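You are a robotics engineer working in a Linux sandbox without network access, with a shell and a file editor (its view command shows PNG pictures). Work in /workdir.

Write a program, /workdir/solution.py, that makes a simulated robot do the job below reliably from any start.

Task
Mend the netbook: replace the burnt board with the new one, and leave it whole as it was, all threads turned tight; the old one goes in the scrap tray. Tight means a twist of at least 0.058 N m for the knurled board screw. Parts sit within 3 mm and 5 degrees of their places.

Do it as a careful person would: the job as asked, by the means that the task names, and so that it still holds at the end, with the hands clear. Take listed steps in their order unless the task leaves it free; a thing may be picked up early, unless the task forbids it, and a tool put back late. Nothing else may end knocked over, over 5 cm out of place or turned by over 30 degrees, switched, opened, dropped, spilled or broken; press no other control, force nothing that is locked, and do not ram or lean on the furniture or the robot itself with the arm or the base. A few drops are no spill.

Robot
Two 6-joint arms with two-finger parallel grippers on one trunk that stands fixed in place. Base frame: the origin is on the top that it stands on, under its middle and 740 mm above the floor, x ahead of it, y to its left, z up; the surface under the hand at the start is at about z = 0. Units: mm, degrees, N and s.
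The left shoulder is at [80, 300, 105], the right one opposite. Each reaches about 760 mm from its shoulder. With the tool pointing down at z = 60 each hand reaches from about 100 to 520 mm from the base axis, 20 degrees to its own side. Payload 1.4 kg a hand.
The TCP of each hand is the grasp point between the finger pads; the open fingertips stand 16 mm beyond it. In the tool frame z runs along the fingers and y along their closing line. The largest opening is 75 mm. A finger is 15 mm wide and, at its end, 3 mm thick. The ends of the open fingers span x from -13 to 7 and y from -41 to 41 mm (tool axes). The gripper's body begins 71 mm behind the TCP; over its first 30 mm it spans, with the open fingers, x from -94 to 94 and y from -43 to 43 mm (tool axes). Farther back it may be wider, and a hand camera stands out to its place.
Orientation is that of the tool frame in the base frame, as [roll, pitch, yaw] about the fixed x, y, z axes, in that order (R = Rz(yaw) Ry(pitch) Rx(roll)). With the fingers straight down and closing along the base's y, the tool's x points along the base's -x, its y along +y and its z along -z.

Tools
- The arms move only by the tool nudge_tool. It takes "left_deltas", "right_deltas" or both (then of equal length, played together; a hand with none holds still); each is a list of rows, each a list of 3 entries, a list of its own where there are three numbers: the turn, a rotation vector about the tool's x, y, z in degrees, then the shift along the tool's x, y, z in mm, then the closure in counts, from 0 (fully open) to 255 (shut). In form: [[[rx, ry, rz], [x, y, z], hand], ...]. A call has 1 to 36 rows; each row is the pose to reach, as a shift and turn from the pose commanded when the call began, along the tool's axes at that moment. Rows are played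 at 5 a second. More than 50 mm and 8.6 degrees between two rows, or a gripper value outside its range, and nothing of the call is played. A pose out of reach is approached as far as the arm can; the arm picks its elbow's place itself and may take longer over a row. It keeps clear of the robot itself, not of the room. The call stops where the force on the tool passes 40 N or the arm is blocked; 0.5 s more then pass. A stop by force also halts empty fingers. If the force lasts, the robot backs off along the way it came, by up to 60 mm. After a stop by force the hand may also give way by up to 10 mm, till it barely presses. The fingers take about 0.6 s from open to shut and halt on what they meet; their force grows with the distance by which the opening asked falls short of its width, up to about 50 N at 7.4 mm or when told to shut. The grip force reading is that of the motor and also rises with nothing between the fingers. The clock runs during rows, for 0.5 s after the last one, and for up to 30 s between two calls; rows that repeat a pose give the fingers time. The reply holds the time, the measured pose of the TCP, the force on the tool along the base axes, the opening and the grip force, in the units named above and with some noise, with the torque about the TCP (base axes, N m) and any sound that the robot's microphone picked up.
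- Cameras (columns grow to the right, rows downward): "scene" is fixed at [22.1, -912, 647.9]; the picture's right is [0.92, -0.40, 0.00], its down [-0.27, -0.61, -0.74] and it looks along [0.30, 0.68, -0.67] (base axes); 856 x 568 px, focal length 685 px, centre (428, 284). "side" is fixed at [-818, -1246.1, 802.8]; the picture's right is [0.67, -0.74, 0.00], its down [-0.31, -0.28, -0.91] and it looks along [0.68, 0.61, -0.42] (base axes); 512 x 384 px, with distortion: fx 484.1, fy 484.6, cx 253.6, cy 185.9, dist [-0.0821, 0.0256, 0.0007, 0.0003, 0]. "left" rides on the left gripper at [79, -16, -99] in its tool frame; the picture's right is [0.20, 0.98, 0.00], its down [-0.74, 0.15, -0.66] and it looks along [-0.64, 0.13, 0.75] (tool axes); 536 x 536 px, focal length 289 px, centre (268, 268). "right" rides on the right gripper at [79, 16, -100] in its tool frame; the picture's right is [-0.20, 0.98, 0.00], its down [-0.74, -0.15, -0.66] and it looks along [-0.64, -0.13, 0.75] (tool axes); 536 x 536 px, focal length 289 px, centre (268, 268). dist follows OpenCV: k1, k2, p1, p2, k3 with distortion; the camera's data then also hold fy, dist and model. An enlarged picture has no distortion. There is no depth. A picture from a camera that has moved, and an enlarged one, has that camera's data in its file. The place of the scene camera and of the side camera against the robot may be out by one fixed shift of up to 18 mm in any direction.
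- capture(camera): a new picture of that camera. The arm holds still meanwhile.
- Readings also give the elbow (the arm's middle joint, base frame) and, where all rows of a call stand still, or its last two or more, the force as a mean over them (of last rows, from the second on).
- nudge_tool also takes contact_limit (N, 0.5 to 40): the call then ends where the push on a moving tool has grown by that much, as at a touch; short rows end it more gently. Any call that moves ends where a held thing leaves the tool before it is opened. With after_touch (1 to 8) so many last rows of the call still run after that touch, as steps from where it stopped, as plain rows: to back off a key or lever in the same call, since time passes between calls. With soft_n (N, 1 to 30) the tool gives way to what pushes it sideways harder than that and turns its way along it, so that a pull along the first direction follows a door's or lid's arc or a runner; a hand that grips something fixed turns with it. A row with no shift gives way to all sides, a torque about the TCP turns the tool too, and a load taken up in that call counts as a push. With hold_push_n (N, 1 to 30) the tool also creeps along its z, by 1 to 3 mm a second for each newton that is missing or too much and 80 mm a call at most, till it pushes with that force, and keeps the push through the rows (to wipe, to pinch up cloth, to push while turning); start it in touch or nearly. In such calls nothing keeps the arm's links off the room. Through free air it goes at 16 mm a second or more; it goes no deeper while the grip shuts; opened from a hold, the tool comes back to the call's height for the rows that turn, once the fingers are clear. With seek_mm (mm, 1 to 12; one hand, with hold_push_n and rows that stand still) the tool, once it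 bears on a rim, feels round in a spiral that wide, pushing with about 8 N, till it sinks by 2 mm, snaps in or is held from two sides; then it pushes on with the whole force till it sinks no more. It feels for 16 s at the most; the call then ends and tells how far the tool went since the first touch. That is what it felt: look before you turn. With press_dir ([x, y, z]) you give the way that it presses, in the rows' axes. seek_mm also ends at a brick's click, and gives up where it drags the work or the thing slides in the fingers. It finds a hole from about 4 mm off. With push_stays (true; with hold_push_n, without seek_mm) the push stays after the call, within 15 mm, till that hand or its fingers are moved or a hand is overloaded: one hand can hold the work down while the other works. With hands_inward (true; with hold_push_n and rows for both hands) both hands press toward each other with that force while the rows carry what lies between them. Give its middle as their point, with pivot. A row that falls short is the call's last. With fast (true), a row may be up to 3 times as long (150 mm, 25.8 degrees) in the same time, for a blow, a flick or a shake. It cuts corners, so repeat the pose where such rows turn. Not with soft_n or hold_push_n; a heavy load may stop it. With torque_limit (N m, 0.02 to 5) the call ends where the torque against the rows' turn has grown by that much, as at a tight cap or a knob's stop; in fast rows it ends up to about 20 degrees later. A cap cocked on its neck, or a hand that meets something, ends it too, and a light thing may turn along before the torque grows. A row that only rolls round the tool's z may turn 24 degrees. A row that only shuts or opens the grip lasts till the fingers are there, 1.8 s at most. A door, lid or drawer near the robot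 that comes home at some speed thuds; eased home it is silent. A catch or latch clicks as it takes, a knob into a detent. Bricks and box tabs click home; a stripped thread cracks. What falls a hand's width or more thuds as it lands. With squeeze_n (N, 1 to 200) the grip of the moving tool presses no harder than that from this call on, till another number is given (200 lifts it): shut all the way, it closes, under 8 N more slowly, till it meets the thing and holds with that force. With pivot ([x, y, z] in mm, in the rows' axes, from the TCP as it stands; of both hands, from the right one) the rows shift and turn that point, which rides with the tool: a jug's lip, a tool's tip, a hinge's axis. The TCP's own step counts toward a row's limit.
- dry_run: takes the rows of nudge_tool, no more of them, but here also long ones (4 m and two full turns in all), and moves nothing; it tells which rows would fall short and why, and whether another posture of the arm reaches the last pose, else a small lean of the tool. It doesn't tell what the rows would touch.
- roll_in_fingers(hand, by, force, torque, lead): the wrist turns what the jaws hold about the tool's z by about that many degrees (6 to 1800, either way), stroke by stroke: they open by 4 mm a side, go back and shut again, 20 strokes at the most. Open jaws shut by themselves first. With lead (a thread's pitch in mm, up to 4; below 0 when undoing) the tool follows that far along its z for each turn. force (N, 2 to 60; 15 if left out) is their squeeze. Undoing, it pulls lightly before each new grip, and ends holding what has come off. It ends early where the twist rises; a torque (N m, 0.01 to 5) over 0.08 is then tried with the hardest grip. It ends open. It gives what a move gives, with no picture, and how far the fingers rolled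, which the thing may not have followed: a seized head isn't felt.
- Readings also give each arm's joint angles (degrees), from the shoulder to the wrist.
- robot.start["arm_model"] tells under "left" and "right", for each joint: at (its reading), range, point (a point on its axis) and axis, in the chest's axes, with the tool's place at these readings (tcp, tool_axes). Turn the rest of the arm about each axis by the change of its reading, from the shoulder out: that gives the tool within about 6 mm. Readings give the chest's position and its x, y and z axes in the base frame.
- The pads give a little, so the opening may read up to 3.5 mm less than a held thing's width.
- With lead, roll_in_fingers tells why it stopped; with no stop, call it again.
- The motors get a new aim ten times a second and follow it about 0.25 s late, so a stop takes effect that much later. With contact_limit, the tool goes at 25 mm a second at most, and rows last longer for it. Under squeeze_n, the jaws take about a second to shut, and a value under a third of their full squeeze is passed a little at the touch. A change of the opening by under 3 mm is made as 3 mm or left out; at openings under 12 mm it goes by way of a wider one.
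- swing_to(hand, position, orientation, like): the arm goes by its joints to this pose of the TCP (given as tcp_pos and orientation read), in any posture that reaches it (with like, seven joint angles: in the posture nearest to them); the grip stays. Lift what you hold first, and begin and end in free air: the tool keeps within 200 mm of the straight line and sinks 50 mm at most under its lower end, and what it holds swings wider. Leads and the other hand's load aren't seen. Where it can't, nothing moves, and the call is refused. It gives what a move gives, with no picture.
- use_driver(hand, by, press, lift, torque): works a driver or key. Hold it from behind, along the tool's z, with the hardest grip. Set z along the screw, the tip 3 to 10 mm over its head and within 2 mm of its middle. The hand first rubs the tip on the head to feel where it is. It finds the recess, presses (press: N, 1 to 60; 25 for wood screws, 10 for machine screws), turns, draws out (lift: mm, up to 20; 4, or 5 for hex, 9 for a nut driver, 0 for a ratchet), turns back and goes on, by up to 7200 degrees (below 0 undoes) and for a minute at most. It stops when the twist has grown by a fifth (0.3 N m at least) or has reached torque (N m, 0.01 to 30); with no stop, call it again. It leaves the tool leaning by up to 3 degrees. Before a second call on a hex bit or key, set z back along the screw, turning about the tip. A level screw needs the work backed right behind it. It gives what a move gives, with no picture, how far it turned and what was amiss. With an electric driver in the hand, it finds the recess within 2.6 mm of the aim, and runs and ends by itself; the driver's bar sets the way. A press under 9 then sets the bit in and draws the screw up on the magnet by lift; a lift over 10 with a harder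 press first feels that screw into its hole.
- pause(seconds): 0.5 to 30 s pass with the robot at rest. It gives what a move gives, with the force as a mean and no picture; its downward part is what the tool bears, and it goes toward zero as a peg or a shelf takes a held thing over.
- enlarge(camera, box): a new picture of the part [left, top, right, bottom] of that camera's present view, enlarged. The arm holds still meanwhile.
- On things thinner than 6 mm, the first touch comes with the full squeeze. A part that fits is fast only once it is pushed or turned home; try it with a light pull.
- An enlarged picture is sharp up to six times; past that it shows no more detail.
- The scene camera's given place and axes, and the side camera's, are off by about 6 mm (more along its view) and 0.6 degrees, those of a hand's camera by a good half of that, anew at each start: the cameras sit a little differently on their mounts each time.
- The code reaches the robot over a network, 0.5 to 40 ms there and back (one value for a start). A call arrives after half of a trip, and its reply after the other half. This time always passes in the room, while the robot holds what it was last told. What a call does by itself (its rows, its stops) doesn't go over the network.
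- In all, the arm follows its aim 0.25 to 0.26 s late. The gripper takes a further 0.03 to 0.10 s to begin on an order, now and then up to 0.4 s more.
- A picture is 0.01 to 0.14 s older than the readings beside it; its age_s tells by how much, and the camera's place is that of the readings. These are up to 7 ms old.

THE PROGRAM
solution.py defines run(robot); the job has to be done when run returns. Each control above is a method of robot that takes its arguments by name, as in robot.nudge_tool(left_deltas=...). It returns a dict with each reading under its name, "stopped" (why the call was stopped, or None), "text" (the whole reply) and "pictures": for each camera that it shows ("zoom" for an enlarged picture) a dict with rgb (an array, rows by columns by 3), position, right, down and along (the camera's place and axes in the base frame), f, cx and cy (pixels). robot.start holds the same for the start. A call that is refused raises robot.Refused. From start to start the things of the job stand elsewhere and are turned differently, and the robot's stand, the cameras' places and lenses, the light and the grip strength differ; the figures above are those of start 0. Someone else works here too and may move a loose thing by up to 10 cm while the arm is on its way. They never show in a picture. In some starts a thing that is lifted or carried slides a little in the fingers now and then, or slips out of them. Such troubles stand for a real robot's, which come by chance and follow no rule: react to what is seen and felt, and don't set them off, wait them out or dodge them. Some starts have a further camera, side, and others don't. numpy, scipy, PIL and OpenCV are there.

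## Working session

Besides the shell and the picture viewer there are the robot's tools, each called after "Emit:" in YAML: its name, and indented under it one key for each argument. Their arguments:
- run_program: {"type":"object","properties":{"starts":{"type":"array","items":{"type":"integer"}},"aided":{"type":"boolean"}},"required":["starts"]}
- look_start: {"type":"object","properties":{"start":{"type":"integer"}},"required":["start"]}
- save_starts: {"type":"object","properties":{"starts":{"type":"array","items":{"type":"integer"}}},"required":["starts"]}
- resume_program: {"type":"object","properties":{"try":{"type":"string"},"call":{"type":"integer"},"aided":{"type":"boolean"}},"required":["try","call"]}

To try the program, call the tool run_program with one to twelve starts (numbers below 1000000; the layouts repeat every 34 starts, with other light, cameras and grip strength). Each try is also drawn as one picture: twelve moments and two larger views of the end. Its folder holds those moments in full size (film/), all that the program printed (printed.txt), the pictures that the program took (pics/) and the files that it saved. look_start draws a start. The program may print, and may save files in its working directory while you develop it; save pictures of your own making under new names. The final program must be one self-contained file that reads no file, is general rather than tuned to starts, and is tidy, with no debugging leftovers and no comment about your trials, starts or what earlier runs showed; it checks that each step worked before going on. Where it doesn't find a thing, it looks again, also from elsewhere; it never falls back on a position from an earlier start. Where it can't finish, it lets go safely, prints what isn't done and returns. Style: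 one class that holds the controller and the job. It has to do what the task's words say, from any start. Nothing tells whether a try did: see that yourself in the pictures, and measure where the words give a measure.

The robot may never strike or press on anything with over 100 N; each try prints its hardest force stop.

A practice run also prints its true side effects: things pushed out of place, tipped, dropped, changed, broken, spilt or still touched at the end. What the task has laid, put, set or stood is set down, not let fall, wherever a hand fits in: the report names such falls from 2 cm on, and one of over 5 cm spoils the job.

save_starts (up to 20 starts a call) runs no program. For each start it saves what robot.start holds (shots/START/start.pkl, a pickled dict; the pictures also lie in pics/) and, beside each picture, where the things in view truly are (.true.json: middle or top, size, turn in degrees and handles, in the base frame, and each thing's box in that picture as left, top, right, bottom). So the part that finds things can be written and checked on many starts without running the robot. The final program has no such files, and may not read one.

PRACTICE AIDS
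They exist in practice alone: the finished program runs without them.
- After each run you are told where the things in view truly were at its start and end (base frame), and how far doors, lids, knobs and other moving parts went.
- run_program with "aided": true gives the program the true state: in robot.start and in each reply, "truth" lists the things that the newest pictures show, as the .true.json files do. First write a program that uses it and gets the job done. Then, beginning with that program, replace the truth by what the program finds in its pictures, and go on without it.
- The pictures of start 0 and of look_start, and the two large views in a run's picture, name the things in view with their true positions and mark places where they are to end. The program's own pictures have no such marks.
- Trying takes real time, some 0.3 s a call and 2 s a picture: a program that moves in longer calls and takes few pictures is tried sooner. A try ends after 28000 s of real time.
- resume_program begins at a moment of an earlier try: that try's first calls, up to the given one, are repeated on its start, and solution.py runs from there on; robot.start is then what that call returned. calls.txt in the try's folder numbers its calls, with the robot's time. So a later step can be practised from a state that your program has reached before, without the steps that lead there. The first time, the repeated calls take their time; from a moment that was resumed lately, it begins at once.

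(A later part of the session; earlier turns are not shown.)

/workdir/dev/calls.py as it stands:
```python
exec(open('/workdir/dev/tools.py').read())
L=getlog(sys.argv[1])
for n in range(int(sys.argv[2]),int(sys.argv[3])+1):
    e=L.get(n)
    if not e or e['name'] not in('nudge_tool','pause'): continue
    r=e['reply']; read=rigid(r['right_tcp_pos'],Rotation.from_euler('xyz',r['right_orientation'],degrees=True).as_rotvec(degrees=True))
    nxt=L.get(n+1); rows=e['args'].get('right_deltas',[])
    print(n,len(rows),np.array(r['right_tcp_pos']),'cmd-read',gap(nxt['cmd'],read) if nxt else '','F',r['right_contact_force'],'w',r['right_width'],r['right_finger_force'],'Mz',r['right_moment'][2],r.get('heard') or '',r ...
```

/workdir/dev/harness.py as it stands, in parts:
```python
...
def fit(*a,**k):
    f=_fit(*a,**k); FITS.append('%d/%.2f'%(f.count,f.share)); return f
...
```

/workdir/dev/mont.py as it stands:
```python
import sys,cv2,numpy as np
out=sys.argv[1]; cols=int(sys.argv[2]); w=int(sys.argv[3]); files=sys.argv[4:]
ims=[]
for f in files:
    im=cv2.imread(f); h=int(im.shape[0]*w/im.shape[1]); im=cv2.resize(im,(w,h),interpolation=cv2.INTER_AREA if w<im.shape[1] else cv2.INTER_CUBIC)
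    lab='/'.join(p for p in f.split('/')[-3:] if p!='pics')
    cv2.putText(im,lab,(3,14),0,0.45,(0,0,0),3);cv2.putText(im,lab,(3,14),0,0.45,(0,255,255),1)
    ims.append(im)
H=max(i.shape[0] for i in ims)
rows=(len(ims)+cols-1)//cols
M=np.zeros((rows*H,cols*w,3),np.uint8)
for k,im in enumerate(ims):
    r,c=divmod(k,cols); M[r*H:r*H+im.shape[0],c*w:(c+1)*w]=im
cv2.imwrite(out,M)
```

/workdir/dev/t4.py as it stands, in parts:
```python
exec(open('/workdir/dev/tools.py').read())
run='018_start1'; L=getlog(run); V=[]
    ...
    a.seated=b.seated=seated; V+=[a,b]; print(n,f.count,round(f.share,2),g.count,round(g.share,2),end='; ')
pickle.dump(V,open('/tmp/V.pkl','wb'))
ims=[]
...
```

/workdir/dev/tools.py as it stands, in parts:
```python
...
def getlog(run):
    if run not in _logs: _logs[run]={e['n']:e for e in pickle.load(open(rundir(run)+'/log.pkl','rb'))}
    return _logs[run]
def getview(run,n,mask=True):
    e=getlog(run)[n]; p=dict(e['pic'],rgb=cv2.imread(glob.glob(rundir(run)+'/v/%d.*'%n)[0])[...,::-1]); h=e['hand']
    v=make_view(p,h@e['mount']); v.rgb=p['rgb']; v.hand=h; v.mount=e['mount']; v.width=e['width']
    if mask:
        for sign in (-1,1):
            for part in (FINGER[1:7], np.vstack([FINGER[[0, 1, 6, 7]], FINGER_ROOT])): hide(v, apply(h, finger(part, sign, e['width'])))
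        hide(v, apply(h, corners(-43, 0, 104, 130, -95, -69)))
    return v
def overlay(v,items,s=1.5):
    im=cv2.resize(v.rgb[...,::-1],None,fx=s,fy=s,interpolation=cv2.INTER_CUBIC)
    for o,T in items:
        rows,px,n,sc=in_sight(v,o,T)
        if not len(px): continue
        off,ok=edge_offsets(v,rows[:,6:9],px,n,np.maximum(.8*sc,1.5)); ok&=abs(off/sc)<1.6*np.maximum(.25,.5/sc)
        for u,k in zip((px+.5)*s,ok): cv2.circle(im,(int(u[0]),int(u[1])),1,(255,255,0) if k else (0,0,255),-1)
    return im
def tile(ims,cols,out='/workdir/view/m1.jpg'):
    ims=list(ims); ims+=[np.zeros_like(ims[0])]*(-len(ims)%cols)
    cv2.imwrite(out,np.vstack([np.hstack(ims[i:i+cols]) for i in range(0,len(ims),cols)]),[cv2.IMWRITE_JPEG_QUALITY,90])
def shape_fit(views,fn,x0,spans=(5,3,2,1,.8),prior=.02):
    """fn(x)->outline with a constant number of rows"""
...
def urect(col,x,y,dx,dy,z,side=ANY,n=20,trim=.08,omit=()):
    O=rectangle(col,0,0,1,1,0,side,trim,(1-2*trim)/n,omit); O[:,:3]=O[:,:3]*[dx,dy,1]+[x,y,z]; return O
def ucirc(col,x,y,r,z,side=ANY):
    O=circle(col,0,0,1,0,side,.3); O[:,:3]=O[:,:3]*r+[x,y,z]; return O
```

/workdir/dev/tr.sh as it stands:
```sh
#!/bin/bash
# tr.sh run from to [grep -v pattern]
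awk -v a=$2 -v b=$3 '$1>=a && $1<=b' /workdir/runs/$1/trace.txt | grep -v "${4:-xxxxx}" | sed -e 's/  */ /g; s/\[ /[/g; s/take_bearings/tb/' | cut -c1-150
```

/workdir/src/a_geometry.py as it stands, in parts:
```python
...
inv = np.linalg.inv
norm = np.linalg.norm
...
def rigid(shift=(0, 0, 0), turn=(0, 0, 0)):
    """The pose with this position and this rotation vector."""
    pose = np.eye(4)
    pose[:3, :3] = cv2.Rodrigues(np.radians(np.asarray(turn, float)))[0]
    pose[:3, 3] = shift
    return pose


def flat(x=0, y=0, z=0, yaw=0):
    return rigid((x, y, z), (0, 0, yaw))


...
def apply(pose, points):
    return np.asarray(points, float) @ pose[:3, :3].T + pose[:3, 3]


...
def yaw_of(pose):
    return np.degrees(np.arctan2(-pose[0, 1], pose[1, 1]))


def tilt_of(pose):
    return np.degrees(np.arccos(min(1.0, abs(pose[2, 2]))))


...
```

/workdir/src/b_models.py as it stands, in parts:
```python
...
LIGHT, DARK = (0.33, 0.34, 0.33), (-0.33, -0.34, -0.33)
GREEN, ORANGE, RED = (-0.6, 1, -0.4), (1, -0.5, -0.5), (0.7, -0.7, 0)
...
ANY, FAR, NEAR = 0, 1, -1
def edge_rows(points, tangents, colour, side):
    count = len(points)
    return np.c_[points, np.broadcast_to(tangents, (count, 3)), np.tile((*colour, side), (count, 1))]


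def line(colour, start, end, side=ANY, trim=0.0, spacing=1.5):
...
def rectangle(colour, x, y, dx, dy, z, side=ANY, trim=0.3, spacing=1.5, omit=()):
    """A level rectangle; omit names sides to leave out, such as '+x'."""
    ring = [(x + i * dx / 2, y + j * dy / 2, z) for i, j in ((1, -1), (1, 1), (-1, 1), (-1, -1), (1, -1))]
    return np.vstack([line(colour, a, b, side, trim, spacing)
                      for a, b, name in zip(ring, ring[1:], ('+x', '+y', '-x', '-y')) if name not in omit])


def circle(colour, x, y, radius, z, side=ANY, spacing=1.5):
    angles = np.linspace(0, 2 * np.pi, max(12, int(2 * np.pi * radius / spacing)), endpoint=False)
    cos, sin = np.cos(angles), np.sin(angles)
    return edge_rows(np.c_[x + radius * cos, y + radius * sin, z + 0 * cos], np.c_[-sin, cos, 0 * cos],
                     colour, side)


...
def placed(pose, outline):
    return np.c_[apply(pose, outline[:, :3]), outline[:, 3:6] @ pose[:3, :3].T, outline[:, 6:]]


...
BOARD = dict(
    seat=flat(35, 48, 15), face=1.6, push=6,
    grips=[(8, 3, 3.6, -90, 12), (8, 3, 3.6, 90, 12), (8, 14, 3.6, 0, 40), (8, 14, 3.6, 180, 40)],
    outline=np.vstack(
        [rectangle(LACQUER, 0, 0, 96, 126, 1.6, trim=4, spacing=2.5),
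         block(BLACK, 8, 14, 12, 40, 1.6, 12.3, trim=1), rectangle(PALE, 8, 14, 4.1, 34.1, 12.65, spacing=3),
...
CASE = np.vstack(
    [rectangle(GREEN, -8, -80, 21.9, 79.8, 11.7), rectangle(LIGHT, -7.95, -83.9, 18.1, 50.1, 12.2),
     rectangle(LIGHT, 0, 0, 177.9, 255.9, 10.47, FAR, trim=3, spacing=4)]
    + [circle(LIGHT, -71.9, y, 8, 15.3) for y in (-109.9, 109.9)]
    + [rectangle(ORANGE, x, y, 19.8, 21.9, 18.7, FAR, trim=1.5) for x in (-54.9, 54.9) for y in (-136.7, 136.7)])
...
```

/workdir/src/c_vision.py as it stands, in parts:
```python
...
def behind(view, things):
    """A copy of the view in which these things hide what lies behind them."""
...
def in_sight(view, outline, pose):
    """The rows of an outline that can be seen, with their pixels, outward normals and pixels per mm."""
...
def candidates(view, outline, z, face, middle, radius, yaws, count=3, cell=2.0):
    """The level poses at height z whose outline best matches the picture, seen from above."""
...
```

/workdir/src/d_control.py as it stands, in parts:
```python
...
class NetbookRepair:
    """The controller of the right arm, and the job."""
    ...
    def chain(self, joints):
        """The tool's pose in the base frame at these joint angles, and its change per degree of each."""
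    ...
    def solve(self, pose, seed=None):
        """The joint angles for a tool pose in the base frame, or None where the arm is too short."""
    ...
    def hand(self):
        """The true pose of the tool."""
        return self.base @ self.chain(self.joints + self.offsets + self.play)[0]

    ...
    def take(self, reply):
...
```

View /workdir/view/m1.jpg

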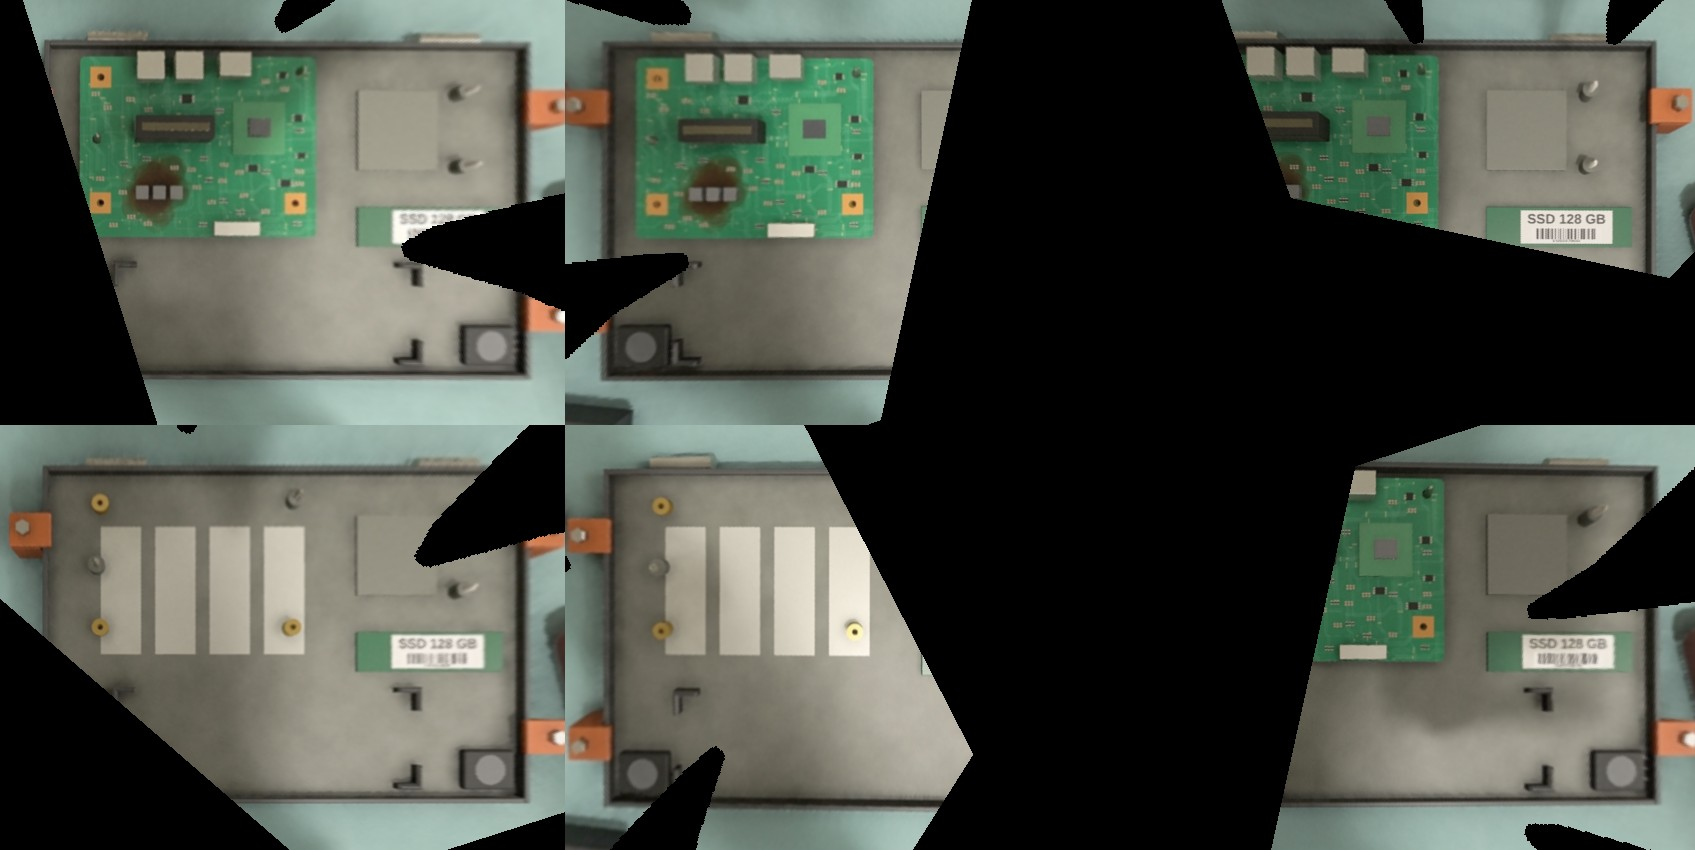

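```bash
cd /workdir; grep see_head runs/020_*/trace.txt | tail -1; cat > dev/t5.py <<'E'
exec(open('/workdir/dev/tools.py').read())
V=[behind(v,v.seated) for v in pickle.load(open('/tmp/V.pkl','rb'))]
def uline(col,a,b,side,n=6,trim=.15):
    a,b=np.array(a,float),np.array(b,float); t=(b-a)/norm(b-a)
    return edge_rows(a+np.linspace(trim,1-trim,n)[:,None]*(b-a),t,col,side)
def outer(p): return np.vstack([urect(DARK,p[4],p[5],p[0],p[1],p[2],FAR,40,.02),urect(DARK,p[4],p[5],p[0],p[1],p[3],NEAR,40,.02)])
print('outer',shape_fit(V,outer,[184,262,16,0,0,0]))
def inner(p): return np.vstack([urect(LIGHT,p[4],p[5],p[0],p[1],p[2],FAR,40,.02)])
print('inner',shape_fit(V,inner,[178,256,10.4,0,0,0],spans=(2,1,.8)))
def guides(p):
    ix,iy,t,lx,ly,top,cx,cy,low=p; O=[]
    for sx in(-1,1):
        for sy in (-1,1):
            P=np.array([(ix+t,iy+t),(ix-lx,iy+t),(ix-lx,iy),(ix,iy),(ix,iy-ly),(ix+t,iy-ly),(ix+t,iy+t)])*(sx,sy)+(cx,cy)
            P=P[::sx*sy]
            for a,b in zip(P,P[1:]):
                O+=[uline(DARK,(*a,top),(*b,top),FAR),uline(DARK,(*a,low),(*b,low),NEAR)]
    return np.vstack(O)
r=shape_fit(V,guides,[24.4,80.4,3,10,10,16,-55,10,10.4],spans=(3,2,1.5,1,.8,.6)); print('guides',r); G=guides(r[0])
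def spk(p): return np.vstack([urect(DARK,p[0],s*p[1],p[2],p[3],z,sd,10,.1,omit=['-x','+y' if s>0 else '-y']) for s in (-1,1) for z,sd in ((p[4],FAR),(p[5],NEAR))])
r=shape_fit(V,spk,[-72,110,22,28,15,10.4],spans=(3,2,1.5,1,.8,.6)); print('spk',r)
def clamp(p): return np.vstack([urect(ORANGE,a*p[0],s*p[1],p[2],p[3],p[4],FAR,10,.1) for s in (-1,1) for a in(-1,1)])
print('clamp',shape_fit(V,clamp,[54.9,136.7,19.8,21.9,18.7],spans=(2,1.5,1,.8,.6)))
O=np.vstack([G,spk(r[0]),CASE,outer(shape_fit(V,outer,[184,262,16,0,0,0])[0])])
tile([overlay(V[k],[(O,np.eye(4))],560/V[k].rgb.shape[0]) for k in (0,15,21,32,16,19)],3)
E
python3 dev/t5.py
```

```text
589    see_head 56/1.00 56/1.00 [ -0.25  -0.25  -0.08  -0.    -0.   -19.05] at [  5.45  99.75  28.82   0.   -19.05] grip 
outer (array([181.94, 259.44,  15.36,  -6.17,   1.08,   1.22]), 2091, 0.1492346897800457)
inner (array([175.96, 255.95,  10.34,   0.  ,   1.05,  -0.04]), 2078, 0.09135989819981188)
guides (array([ 24.59,  80.38,   3.14,   9.97,   9.92,  14.8 , -54.77,   9.78,  10.39]), 1766, 0.1466712450513732)
spk (array([-72.06, 110.04,  21.96,  27.95,  14.21,  11.29]), 493, 0.12458508582751224)
clamp (array([ 54.94, 136.73,  19.69,  21.88,  18.7 ]), 680, 0.12768075022869646)
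```

View /workdir/view/m1.jpg

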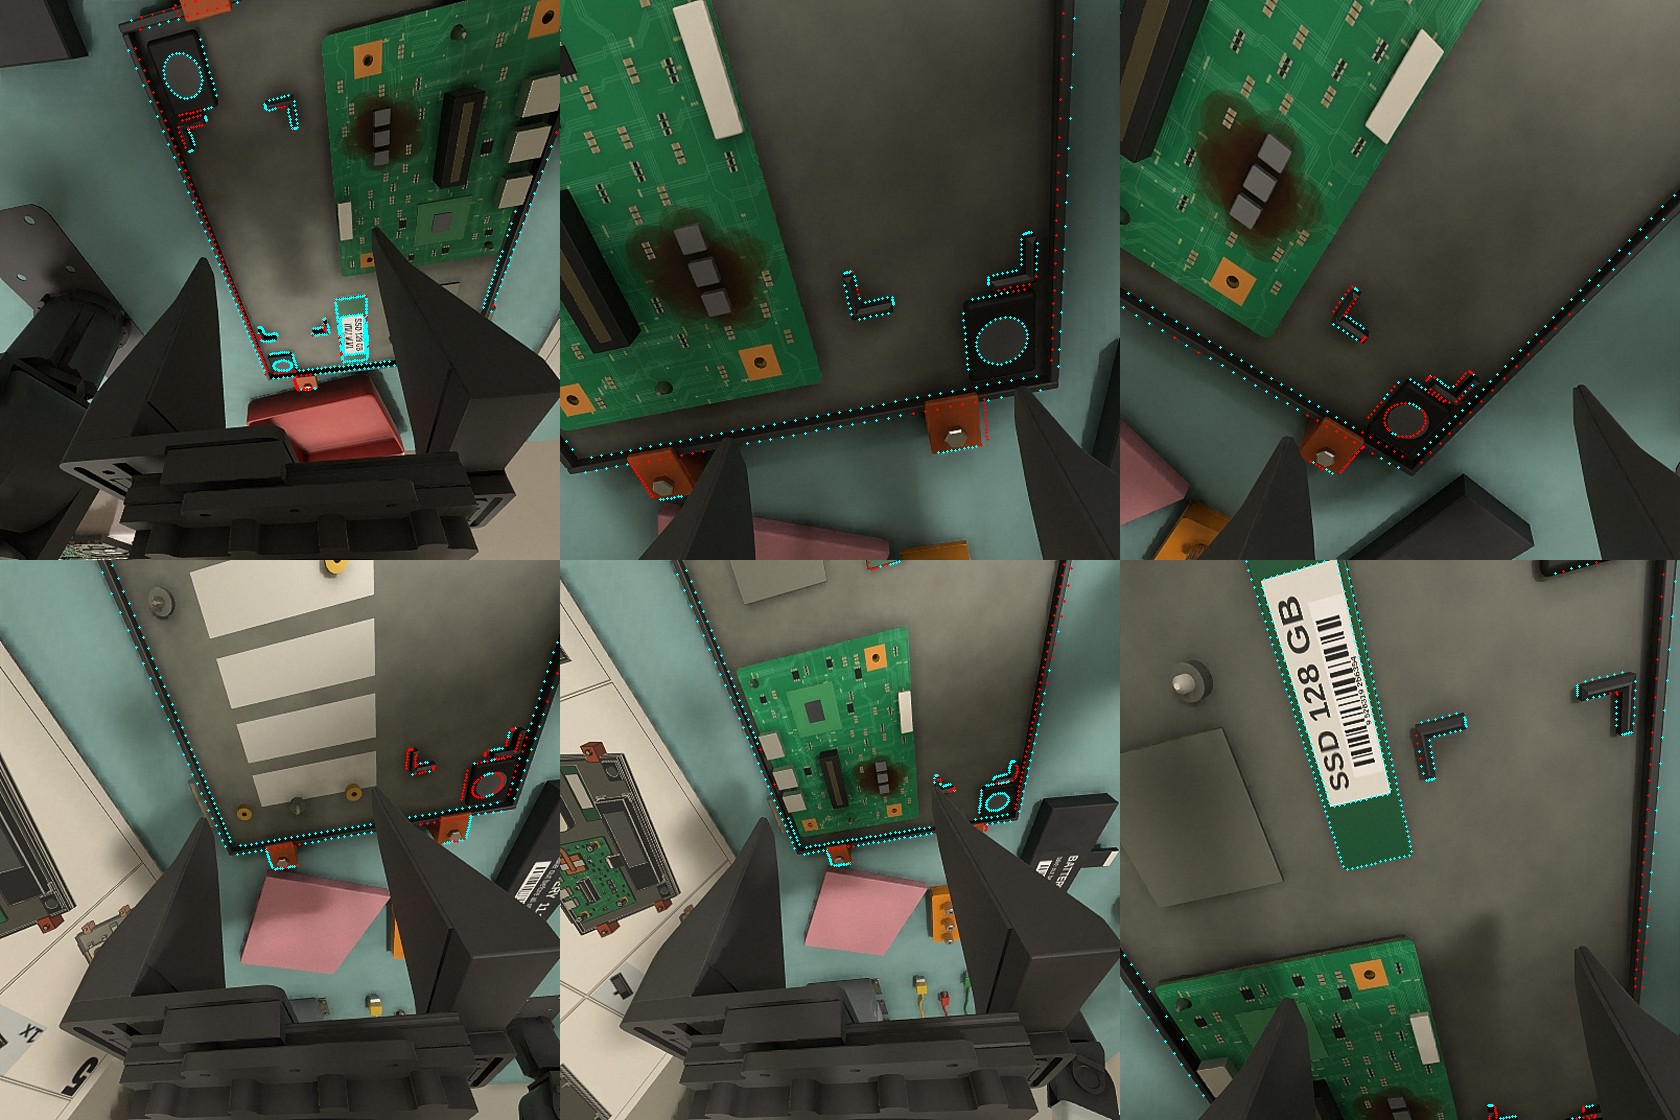

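```bash
cd /workdir; python3 - <<'E'
s=open('/workdir/dev/t5.py').read()
import re
keep=[l for l in s.split('\n') if not l.startswith(('print','r=','O=np','tile','V='))]
open('/workdir/dev/t6.py','w').write('\n'.join(keep)+'''
V0=pickle.load(open('/tmp/V.pkl','rb'))
def wall(k,col,side):
    half=(125,85)[k%2]
    return lambda p: placed(flat(yaw=90*k),uline(col,(p[0],-half,p[1]),(p[0],half,p[1]),side,int(half/2),.01))
F={}
for k in range(4):
    F['in%d'%k]=[wall(k,LIGHT,FAR),[(89,128)[k%2],10.4]]; F['out%d'%k]=[wall(k,DARK,FAR),[(92,131)[k%2],15]]
F['guides']=[guides,[24.5,80.4,3,10,10,15,-55,10,10.4]]; F['spk']=[spk,[-72,110,22,28,15,10.4]]; F['clamp']=[clamp,[54.9,136.7,19.8,21.9,18.7]]
F['disc']=[lambda p:np.vstack([ucirc(LIGHT,p[0],s*p[1],p[2],p[3]) for s in(-1,1)]),[-71.9,109.9,8,15.3]]
SSD=np.vstack([rectangle(GREEN, -8, -80, 21.9, 79.8, 11.7), rectangle(LIGHT, -7.95, -83.9, 18.1, 50.1, 12.2)])
for it in range(4):
    O=np.vstack([SSD]+[f(np.array(p,float)) for k,(f,p) in F.items() if it or k[-1] not in '2'])
    for v in V0:
        W=np.vstack([in_sight(behind(v,v.seated),O,np.eye(4))[0]]+[placed(p.pose,p.outline) for p in v.seated])
        f=fit(v,W,np.eye(4),(3,1),3,v.hand[:3,3]); v.camera=inv(f.pose)@v.camera; v.sh=f.share
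    V=[behind(v,v.seated) for v in V0]
    for k,e in F.items():
        r=shape_fit(V,e[0],e[1],spans=(3,2,1.5,1,.8,.6) if it==0 else (1.5,1,.6)); e[1]=r[0]
        if it==3: print(k,r)
print(np.array([v.sh for v in V0]))
tile([overlay(V[k],[(O,np.eye(4))],560/V[k].rgb.shape[0]) for k in (1,21,32)],3)
''')
E
python3 dev/t6.py
```

```text
in0 (array([89.06, 10.29]), 899, 0.052173090524148466)
out0 (array([92.09, 15.19]), 1037, 0.10221542524825891)
in1 (array([127.88,  10.27]), 594, 0.08101958378219071)
out1 (array([130.84,  15.31]), 405, 0.10598432202937381)
in2 (array([86.79, 10.63]), 748, 0.05265104691267482)
out2 (array([89.85, 15.45]), 762, 0.052881659192416705)
in3 (array([128.09,  10.16]), 500, 0.06291174946636811)
out3 (array([128.17,  15.75]), 486, 0.09041645051876471)
guides (array([ 24.57,  80.33,   3.19,   9.97,   9.91,  14.74, -54.74,   9.83,  10.47]), 1899, 0.09821640143496164)
spk (array([-72.  , 109.94,  21.94,  28.01,  14.15,  11.39]), 512, 0.06616675553649881)
clamp (array([ 54.98, 136.93,  19.84,  21.32,  18.69]), 647, 0.1341072482542464)
disc (array([-71.72, 109.65,   8.04,  15.49]), 527, 0.0612744445844394)
[0.86 0.89 0.91 0.92 0.79 0.87 0.78 0.86 0.88 0.92 0.9  0.92 0.82 0.89 0.85 0.87 0.82 0.86 0.88 0.92 0.85 0.88 0.9  0.92 0.9  0.92 0.83 0.87 0.81 0.95 0.93 0.95 0.8  0.89 0.8  0.77 0.87 0.91]
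```

View /workdir/view/m1.jpg

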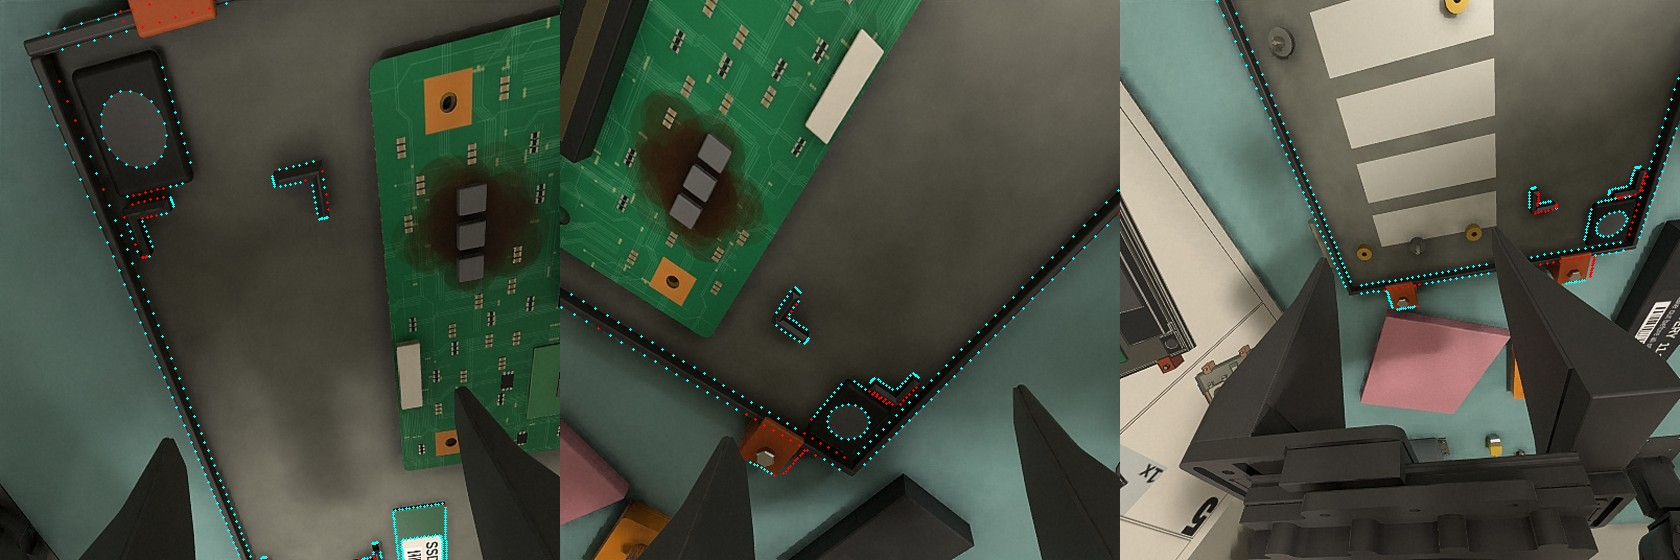

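```bash
cd /workdir; python3 dev/mont.py view/m1.jpg 4 400 runs/017_start0/v/{30,44,46,1121}.jpg; python3 - <<'E'
exec(open('/workdir/dev/tools.py').read())
L=getlog('017_start0'); print(L[30]['pic'].get('age_s')); R=L[29]['args']['right_deltas']; print(len(R)); P=[L[29]['cmd']@rigid(r[1],r[0]) for r in R]
print(np.array([np.r_[p[:3,3],tilt_of(p),yaw_of(p)] for p in P[-6:]]))
E
```

```text
0.049
33
[[380.82 -76.47 119.15  12.78  33.68]
 [381.5  -53.89 118.22  12.96  36.18]
 [382.18 -31.32 117.29  13.13  38.67]
 [382.87  -5.09 116.3   13.31  41.17]
 [383.56  21.14 115.3   13.48  43.66]
 [396.73  34.07 115.3   13.48  43.66]]
```

View /workdir/view/m1.jpg

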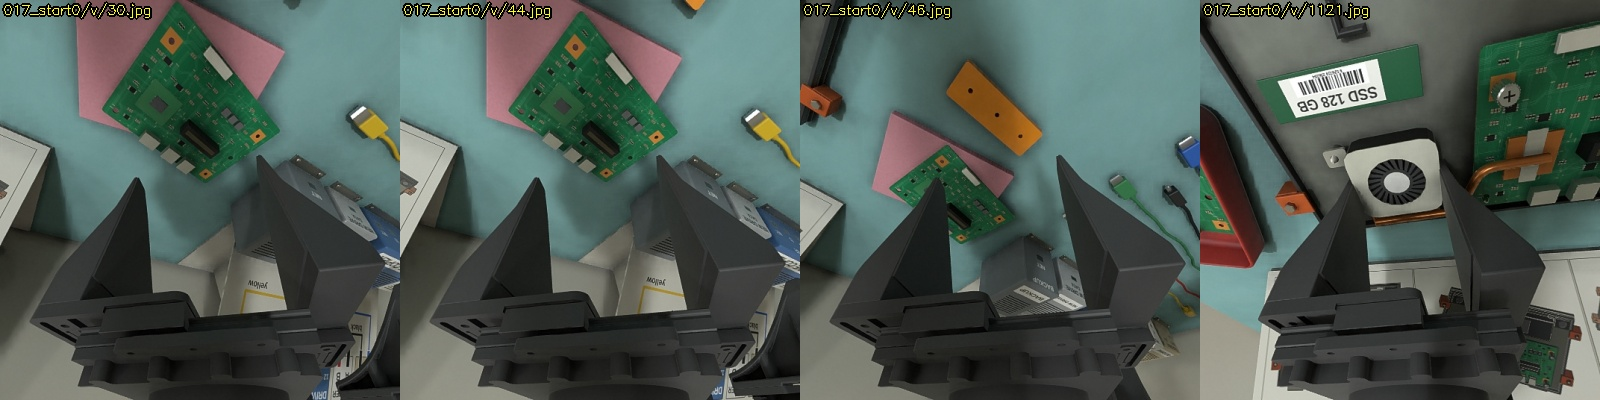

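```bash
cd /workdir; cat > dev/t7.py <<'E'
exec(open('/workdir/dev/tools.py').read())
for run,n in (('017_start0',30),('017_start0',44),('015_start0',16),('015_start1',18),('015_start1',104)):
    v=getview(run,n); mid=apply(v.hand,(10,0,110))[:2]
    for z in (0,4,8,13):
        t=time.time(); G=candidates(v,BOARD['outline'],z,1.6,mid,220,range(-180,180,4),4,2); t=time.time()-t
        print(run,n,z,round(t,2),G[0][:2,3],round(yaw_of(G[0])),[[fit(v,BOARD['outline'],g,s,r).count for g in G] for s,r in (((6,6,6,5,5,5),6),((6,6,10,3,3,3),6),((4,4,8,3,3,3),4))])
E
python3 dev/t7.py
```

```text
017_start0 30 0 0.27 [ 94.57 326.21] -16 [[132, 69, 124, 138], [132, 69, 125, 136], [140, 54, 123, 150]]
017_start0 30 4 0.27 [102.57 320.21] -16 [[89, 66, 128, 76], [91, 60, 127, 79], [87, 57, 126, 66]]
017_start0 30 8 0.27 [ 98.57 318.21] -16 [[153, 56, 109, 65], [144, 59, 110, 63], [143, 59, 110, 66]]
017_start0 30 13 0.27 [ 94.57 312.21] -12 [[416, 57, 63, 53], [416, 57, 65, 54], [416, 56, 55, 56]]
017_start0 44 0 0.28 [ 89.31 307.81] -12 [[420, 69, 64, 84], [420, 65, 69, 82], [420, 55, 64, 63]]
017_start0 44 4 0.27 [ 85.31 305.81] -12 [[420, 75, 69, 122], [420, 76, 65, 126], [420, 74, 66, 117]]
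017_start0 44 8 0.27 [ 83.31 303.81] -12 [[420, 83, 159, 85], [420, 74, 152, 82], [420, 75, 155, 66]]
017_start0 44 13 0.27 [ 81.31 301.81] -12 [[420, 166, 70, 117], [420, 165, 68, 116], [420, 165, 66, 106]]
015_start0 16 0 0.26 [ 88.   315.88] -12 [[363, 59, 57, 61], [363, 67, 57, 60], [169, 54, 53, 65]]
015_start0 16 4 0.26 [ 84.   309.88] -12 [[363, 96, 64, 82], [363, 84, 64, 85], [363, 63, 63, 88]]
015_start0 16 8 0.26 [ 82.   303.88] -12 [[365, 73, 49, 71], [364, 69, 55, 73], [363, 60, 54, 52]]
015_start0 16 13 0.26 [ 78.   299.88] -12 [[387, 67, 61, 74], [392, 69, 67, 73], [363, 58, 41, 75]]
015_start1 18 0 0.26 [  9.98 334.21] -112 [[384, 170, 82, 95], [384, 167, 91, 110], [384, 94, 91, 80]]
015_start1 18 4 0.26 [  7.98 332.21] -112 [[384, 104, 165, 97], [384, 103, 166, 97], [384, 95, 95, 93]]
015_start1 18 8 0.26 [  7.98 328.21] -112 [[384, 122, 168, 157], [384, 123, 168, 157], [384, 123, 136, 157]]
015_start1 18 13 0.27 [  5.98 326.21] -112 [[384, 159, 106, 157], [384, 160, 104, 157], [384, 107, 104, 157]]
015_start1 104 0 0.26 [ 11.17 329.28] -112 [[412, 78, 109, 52], [411, 77, 75, 72], [412, 79, 65, 54]]
015_start1 104 4 0.26 [  9.17 329.28] -112 [[412, 80, 68, 108], [411, 77, 67, 105], [411, 78, 61, 111]]
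015_start1 104 8 0.26 [  7.17 327.28] -112 [[411, 124, 161, 125], [411, 125, 161, 124], [411, 120, 161, 123]]
015_start1 104 13 0.27 [  5.17 325.28] -112 [[411, 126, 161, 83], [411, 126, 161, 86], [411, 120, 161, 62]]
```

```bash
cd /workdir; n=$(grep "line_up FAILED" runs/017_start0/trace.txt | head -1 | cut -d' ' -f1); dev/tr.sh 017_start0 $((n-24)) $n | cut -c1-110; python3 dev/calls.py 017_start0 $((n-21)) $n | cut -c1-110; cat runs/017_start?/trace.txt | grep "line_up calls" | awk '{print $4}' | sort -n | uniq -c | tr '\n' ';'
```

```text
737 lift_screw True
738 travel [72.86 100.62 51.78 0.92 22.15] miss [0.2 -1.4 -1.67] lag [-0.33 0.31 0.1 -0.15 -0. 0.09] F [-0.4, 
739 tb 307/0.78 [1.13 -0.38 -0.84 -0.43 0.92 -0.04] at [73.79 101.64 52.61 1.09 22.57]
740 see_head 56/1.00 56/1.00 [-0.01 0.02 -0. 0. 0. 0.08] at [73.38 101.27 46.44 0.77 -62.61] grip [0.46 -0.09 
742 tb 291/0.79 [-0.03 0.45 -0.51 -0.08 0.17 0.15] at [72.29 101.27 41.23 1.05 22.51]
744 tb 290/0.79 [-0.56 0.51 -0.23 -0.03 0.07 0.08] at [72.61 101.5 42.09 0.98 22.38]
746 tb 298/0.80 [0.22 0.2 0.4 0.07 -0.15 0.04] at [74.01 101.14 43.45 1.08 22.22]
748 tb 297/0.80 [0.19 -0.16 0.25 -0.01 -0.06 -0.11] at [73.2 100.09 42.62 0.99 22.02]
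750 tb 302/0.82 [-0.1 -1.2 -0.06 -0.08 -0.01 -0.14] at [71.91 99.65 40.91 0.96 21.98]
752 tb 296/0.80 [0.41 -0.43 -0.25 0.01 -0.04 -0.1 ] at [72.54 99.9 41.43 0.97 21.98]
754 tb 295/0.79 [0.17 0.02 -0.03 0.01 -0.05 -0.04] at [73.83 101.2 44.03 1.02 22.24]
756 tb 301/0.80 [-0.34 1. 0.26 -0.03 0.08 0.13] at [72.57 101.62 43.24 0.76 22.28]
758 tb 291/0.80 [-0.42 0.4 -0.33 0.08 0.04 0.13] at [71.45 101.23 41.26 0.77 22.31]
760 tb 287/0.78 [0.09 0.31 0.13 -0. -0. -0. ] at [71.93 101.35 41.66 0.78 22.3 ]
761 line_up FAILED the hand does not come to rest at its aim ['302/0.82', '296/0.80', '295/0.79', '301/0.80', 
741 2 [ 400.8 -159.2   43.6] cmd-read [ 0.98 -1.01  0.27  0.21 -0.36 -0.25] F [5.4, 1.7, 0.3] w 8.0 49.4 Mz 0.
743 1 [ 401.7 -159.5   44.9] cmd-read [ 0.69 -1.46  0.51  0.19 -0.21 -0.4 ] F [7.3, 3.2, -0.1] w 8.0 50.4 Mz 0
745 1 [ 402.9 -160.1   45.9] cmd-read [-0.04 -1.73 -1.    0.06  0.24 -0.42] F [-4.8, -1.5, -0.2] w 8.0 49.9 Mz
747 1 [ 401.9 -161.    44.7] cmd-read [-0.23 -1.37 -1.01  0.1   0.24 -0.39] F [-0.2, 1.6, 1.2] w 8.0 50.3 Mz 0
749 1 [ 400.7 -160.2   43. ] cmd-read [ 0.44 -0.56  0.32  0.13  0.02  0.18] F [-0.4, -1.0, 0.3] w 8.0 50.1 Mz 
751 1 [ 400.9 -159.5   43.8] cmd-read [ 1.07 -0.34  0.57  0.17  0.02  0.26] F [-3.3, -1.8, -1.2] w 8.0 50.2 Mz
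753 1 [ 402.  -158.2   46.5] cmd-read [ 0.26 -0.81 -0.85  0.18  0.14  0.15] F [-4.2, -2.6, -0.5] w 8.0 50.4 Mz
755 1 [ 401.1 -158.8   45.4] cmd-read [ 0.09 -0.65 -1.46  0.06  0.09 -0.09] F [-0.4, 0.2, 1.9] w 8.0 50.3 Mz -
757 1 [ 400.4 -159.6   43.7] cmd-read [ 1.22 -1.21 -0.39  0.01 -0.16 -0.08] F [3.2, 0.5, 1.2] w 8.0 50.0 Mz -0
759 1 [ 400.8 -159.8   44. ] cmd-read [ 1.5  -1.92  0.23 -0.16 -0.08 -0.31] F [-6.4, -0.5, -2.0] w 8.0 49.8 Mz
761 1 [ 402.7 -160.8   45.3] cmd-read [ 0.55 -1.69 -0.02 -0.15  0.11 -0.15] F [-0.5, 0.8, -1.6] w 8.0 50.1 Mz 
     99 1;     78 3;     13 5;      9 7;      1 9;      1 13;      1 15;      2 17;      2 19;
```

```bash
cd /workdir; cat > dev/t8.py <<'E'
exec(open('/workdir/dev/tools.py').read()); exec(open('/workdir/src/d_control.py').read())
import re
D=[]
for run,s in (('017_start0',0),('017_start1',1),('015_start0',0)):
    j=NetbookRepair(SimpleNamespace(start=pickle.load(open('/workdir/shots/%d/start.pkl'%s,'rb')))); L=getlog(run); prev=None
    for n in sorted(L):
        e=L[n]
        if e['name']!='nudge_tool' or n+1 not in L or (run=='015_start0' and n>240): continue
        j.take(e['reply']); q=j.joints; c=j.solve(L[n+1]['cmd'],q); r=e['reply']
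        J=j.chain(q)[1]; tau=J[:3].T@r['right_contact_force']*57.3/1000+J[3:].T@r['right_moment']
        if prev and len(e['args']['right_deltas'])==1 and 'pic' in L[n-1] and 'pic' in L[n+1] and 'squeeze_n' not in e['args']:
            D.append((s*10000+n,prev[0],prev[1],q,c,prev[2],tau))
        prev=(q,c,tau)
pickle.dump(D,open('/tmp/D.pkl','wb')); print(len(D))
im=np.full((600,1800,3),255,np.uint8)
for k in range(6):
    for row in range(2):
        ox,oy=k*300+150,row*300+150
        for g in (-1,-.5,0,.5,1):
            cv2.line(im,(ox-145,int(oy+g*130)),(ox+145,int(oy+g*130)),(200,200,200) if g else (0,0,0)); cv2.line(im,(int(ox+g*130),oy-145),(int(ox+g*130),oy+145),(200,200,200) if g else (0,0,0))
        for n,q0,c0,q1,c1,t0,t1 in D:
            x=(c1-q0)[k] if row==0 else (c1-c0)[k]; y=(q1-q0)[k]
            cv2.circle(im,(int(ox+130*np.clip(x,-1.1,1.1)),int(oy-130*np.clip(y,-1.1,1.1))),2,(0,0,255) if n<10000 else (255,0,0),-1)
cv2.imwrite('/workdir/view/m1.jpg',im)
for n,q0,c0,q1,c1,t0,t1 in D:
    if 742<n<762: print(n,'dc',(c1-c0)[:5],'dq',(q1-q0)[:5],'lag',(c1-q1)[:5],'tau',t1[:4])
E
python3 dev/t8.py
```

```text
210
743 dc [-0.17 -0.63  0.54 -0.55 -0.01] dq [-0.1  -0.67  0.63 -0.76  0.02] lag [-0.3  -0.26  0.24 -0.25 -0.08] tau [ 0.11 -0.39 -2.26 -1.89]
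745 dc [-0.18  0.4  -0.44  0.41 -0.05] dq [-0.16  0.06 -0.33  0.17  0.01] lag [-0.32  0.09  0.12 -0.01 -0.14] tau [0.2  0.36 1.5  1.21]
747 dc [-0.04  0.13  0.12  0.14 -0.05] dq [-0.08  0.16  0.08  0.16 -0.01] lag [-0.28  0.06  0.16 -0.04 -0.18] tau [ 0.6  -0.43 -0.37 -0.06]
749 dc [ 0.28  0.02  0.05 -0.09 -0.07] dq [ 0.14  0.09  0.28 -0.17 -0.1 ] lag [-0.14 -0.   -0.07  0.04 -0.15] tau [-0.34 -0.02  0.19  0.23]
751 dc [ 0.07  0.1  -0.4   0.2  -0.05] dq [ 0.09 -0.03 -0.15  0.08  0.  ] lag [-0.15  0.13 -0.33  0.16 -0.19] tau [-0.14  0.62  1.33  0.85]
753 dc [ 0.09 -0.02 -0.27  0.19 -0.06] dq [ 0.14  0.03 -0.68  0.46 -0.01] lag [-0.2   0.08  0.09 -0.11 -0.24] tau [-0.32  0.4   1.47  1.12]
755 dc [-0.06  0.01  0.4  -0.21 -0.06] dq [-0.12 -0.    0.27 -0.08 -0.21] lag [-0.14  0.09  0.21 -0.23 -0.1 ] tau [ 0.1  -0.66 -0.35  0.11]
757 dc [-0.11 -0.1   0.29 -0.3   0.24] dq [-0.03 -0.04  0.46 -0.32  0.1 ] lag [-0.21  0.02  0.04 -0.21  0.04] tau [-0.29 -0.59 -1.17 -0.71]
759 dc [-0.12  0.06 -0.3   0.28  0.14] dq [-0.05 -0.04 -0.01 -0.04 -0.  ] lag [-0.28  0.13 -0.25  0.11  0.18] tau [0.68 1.11 2.28 1.48]
```

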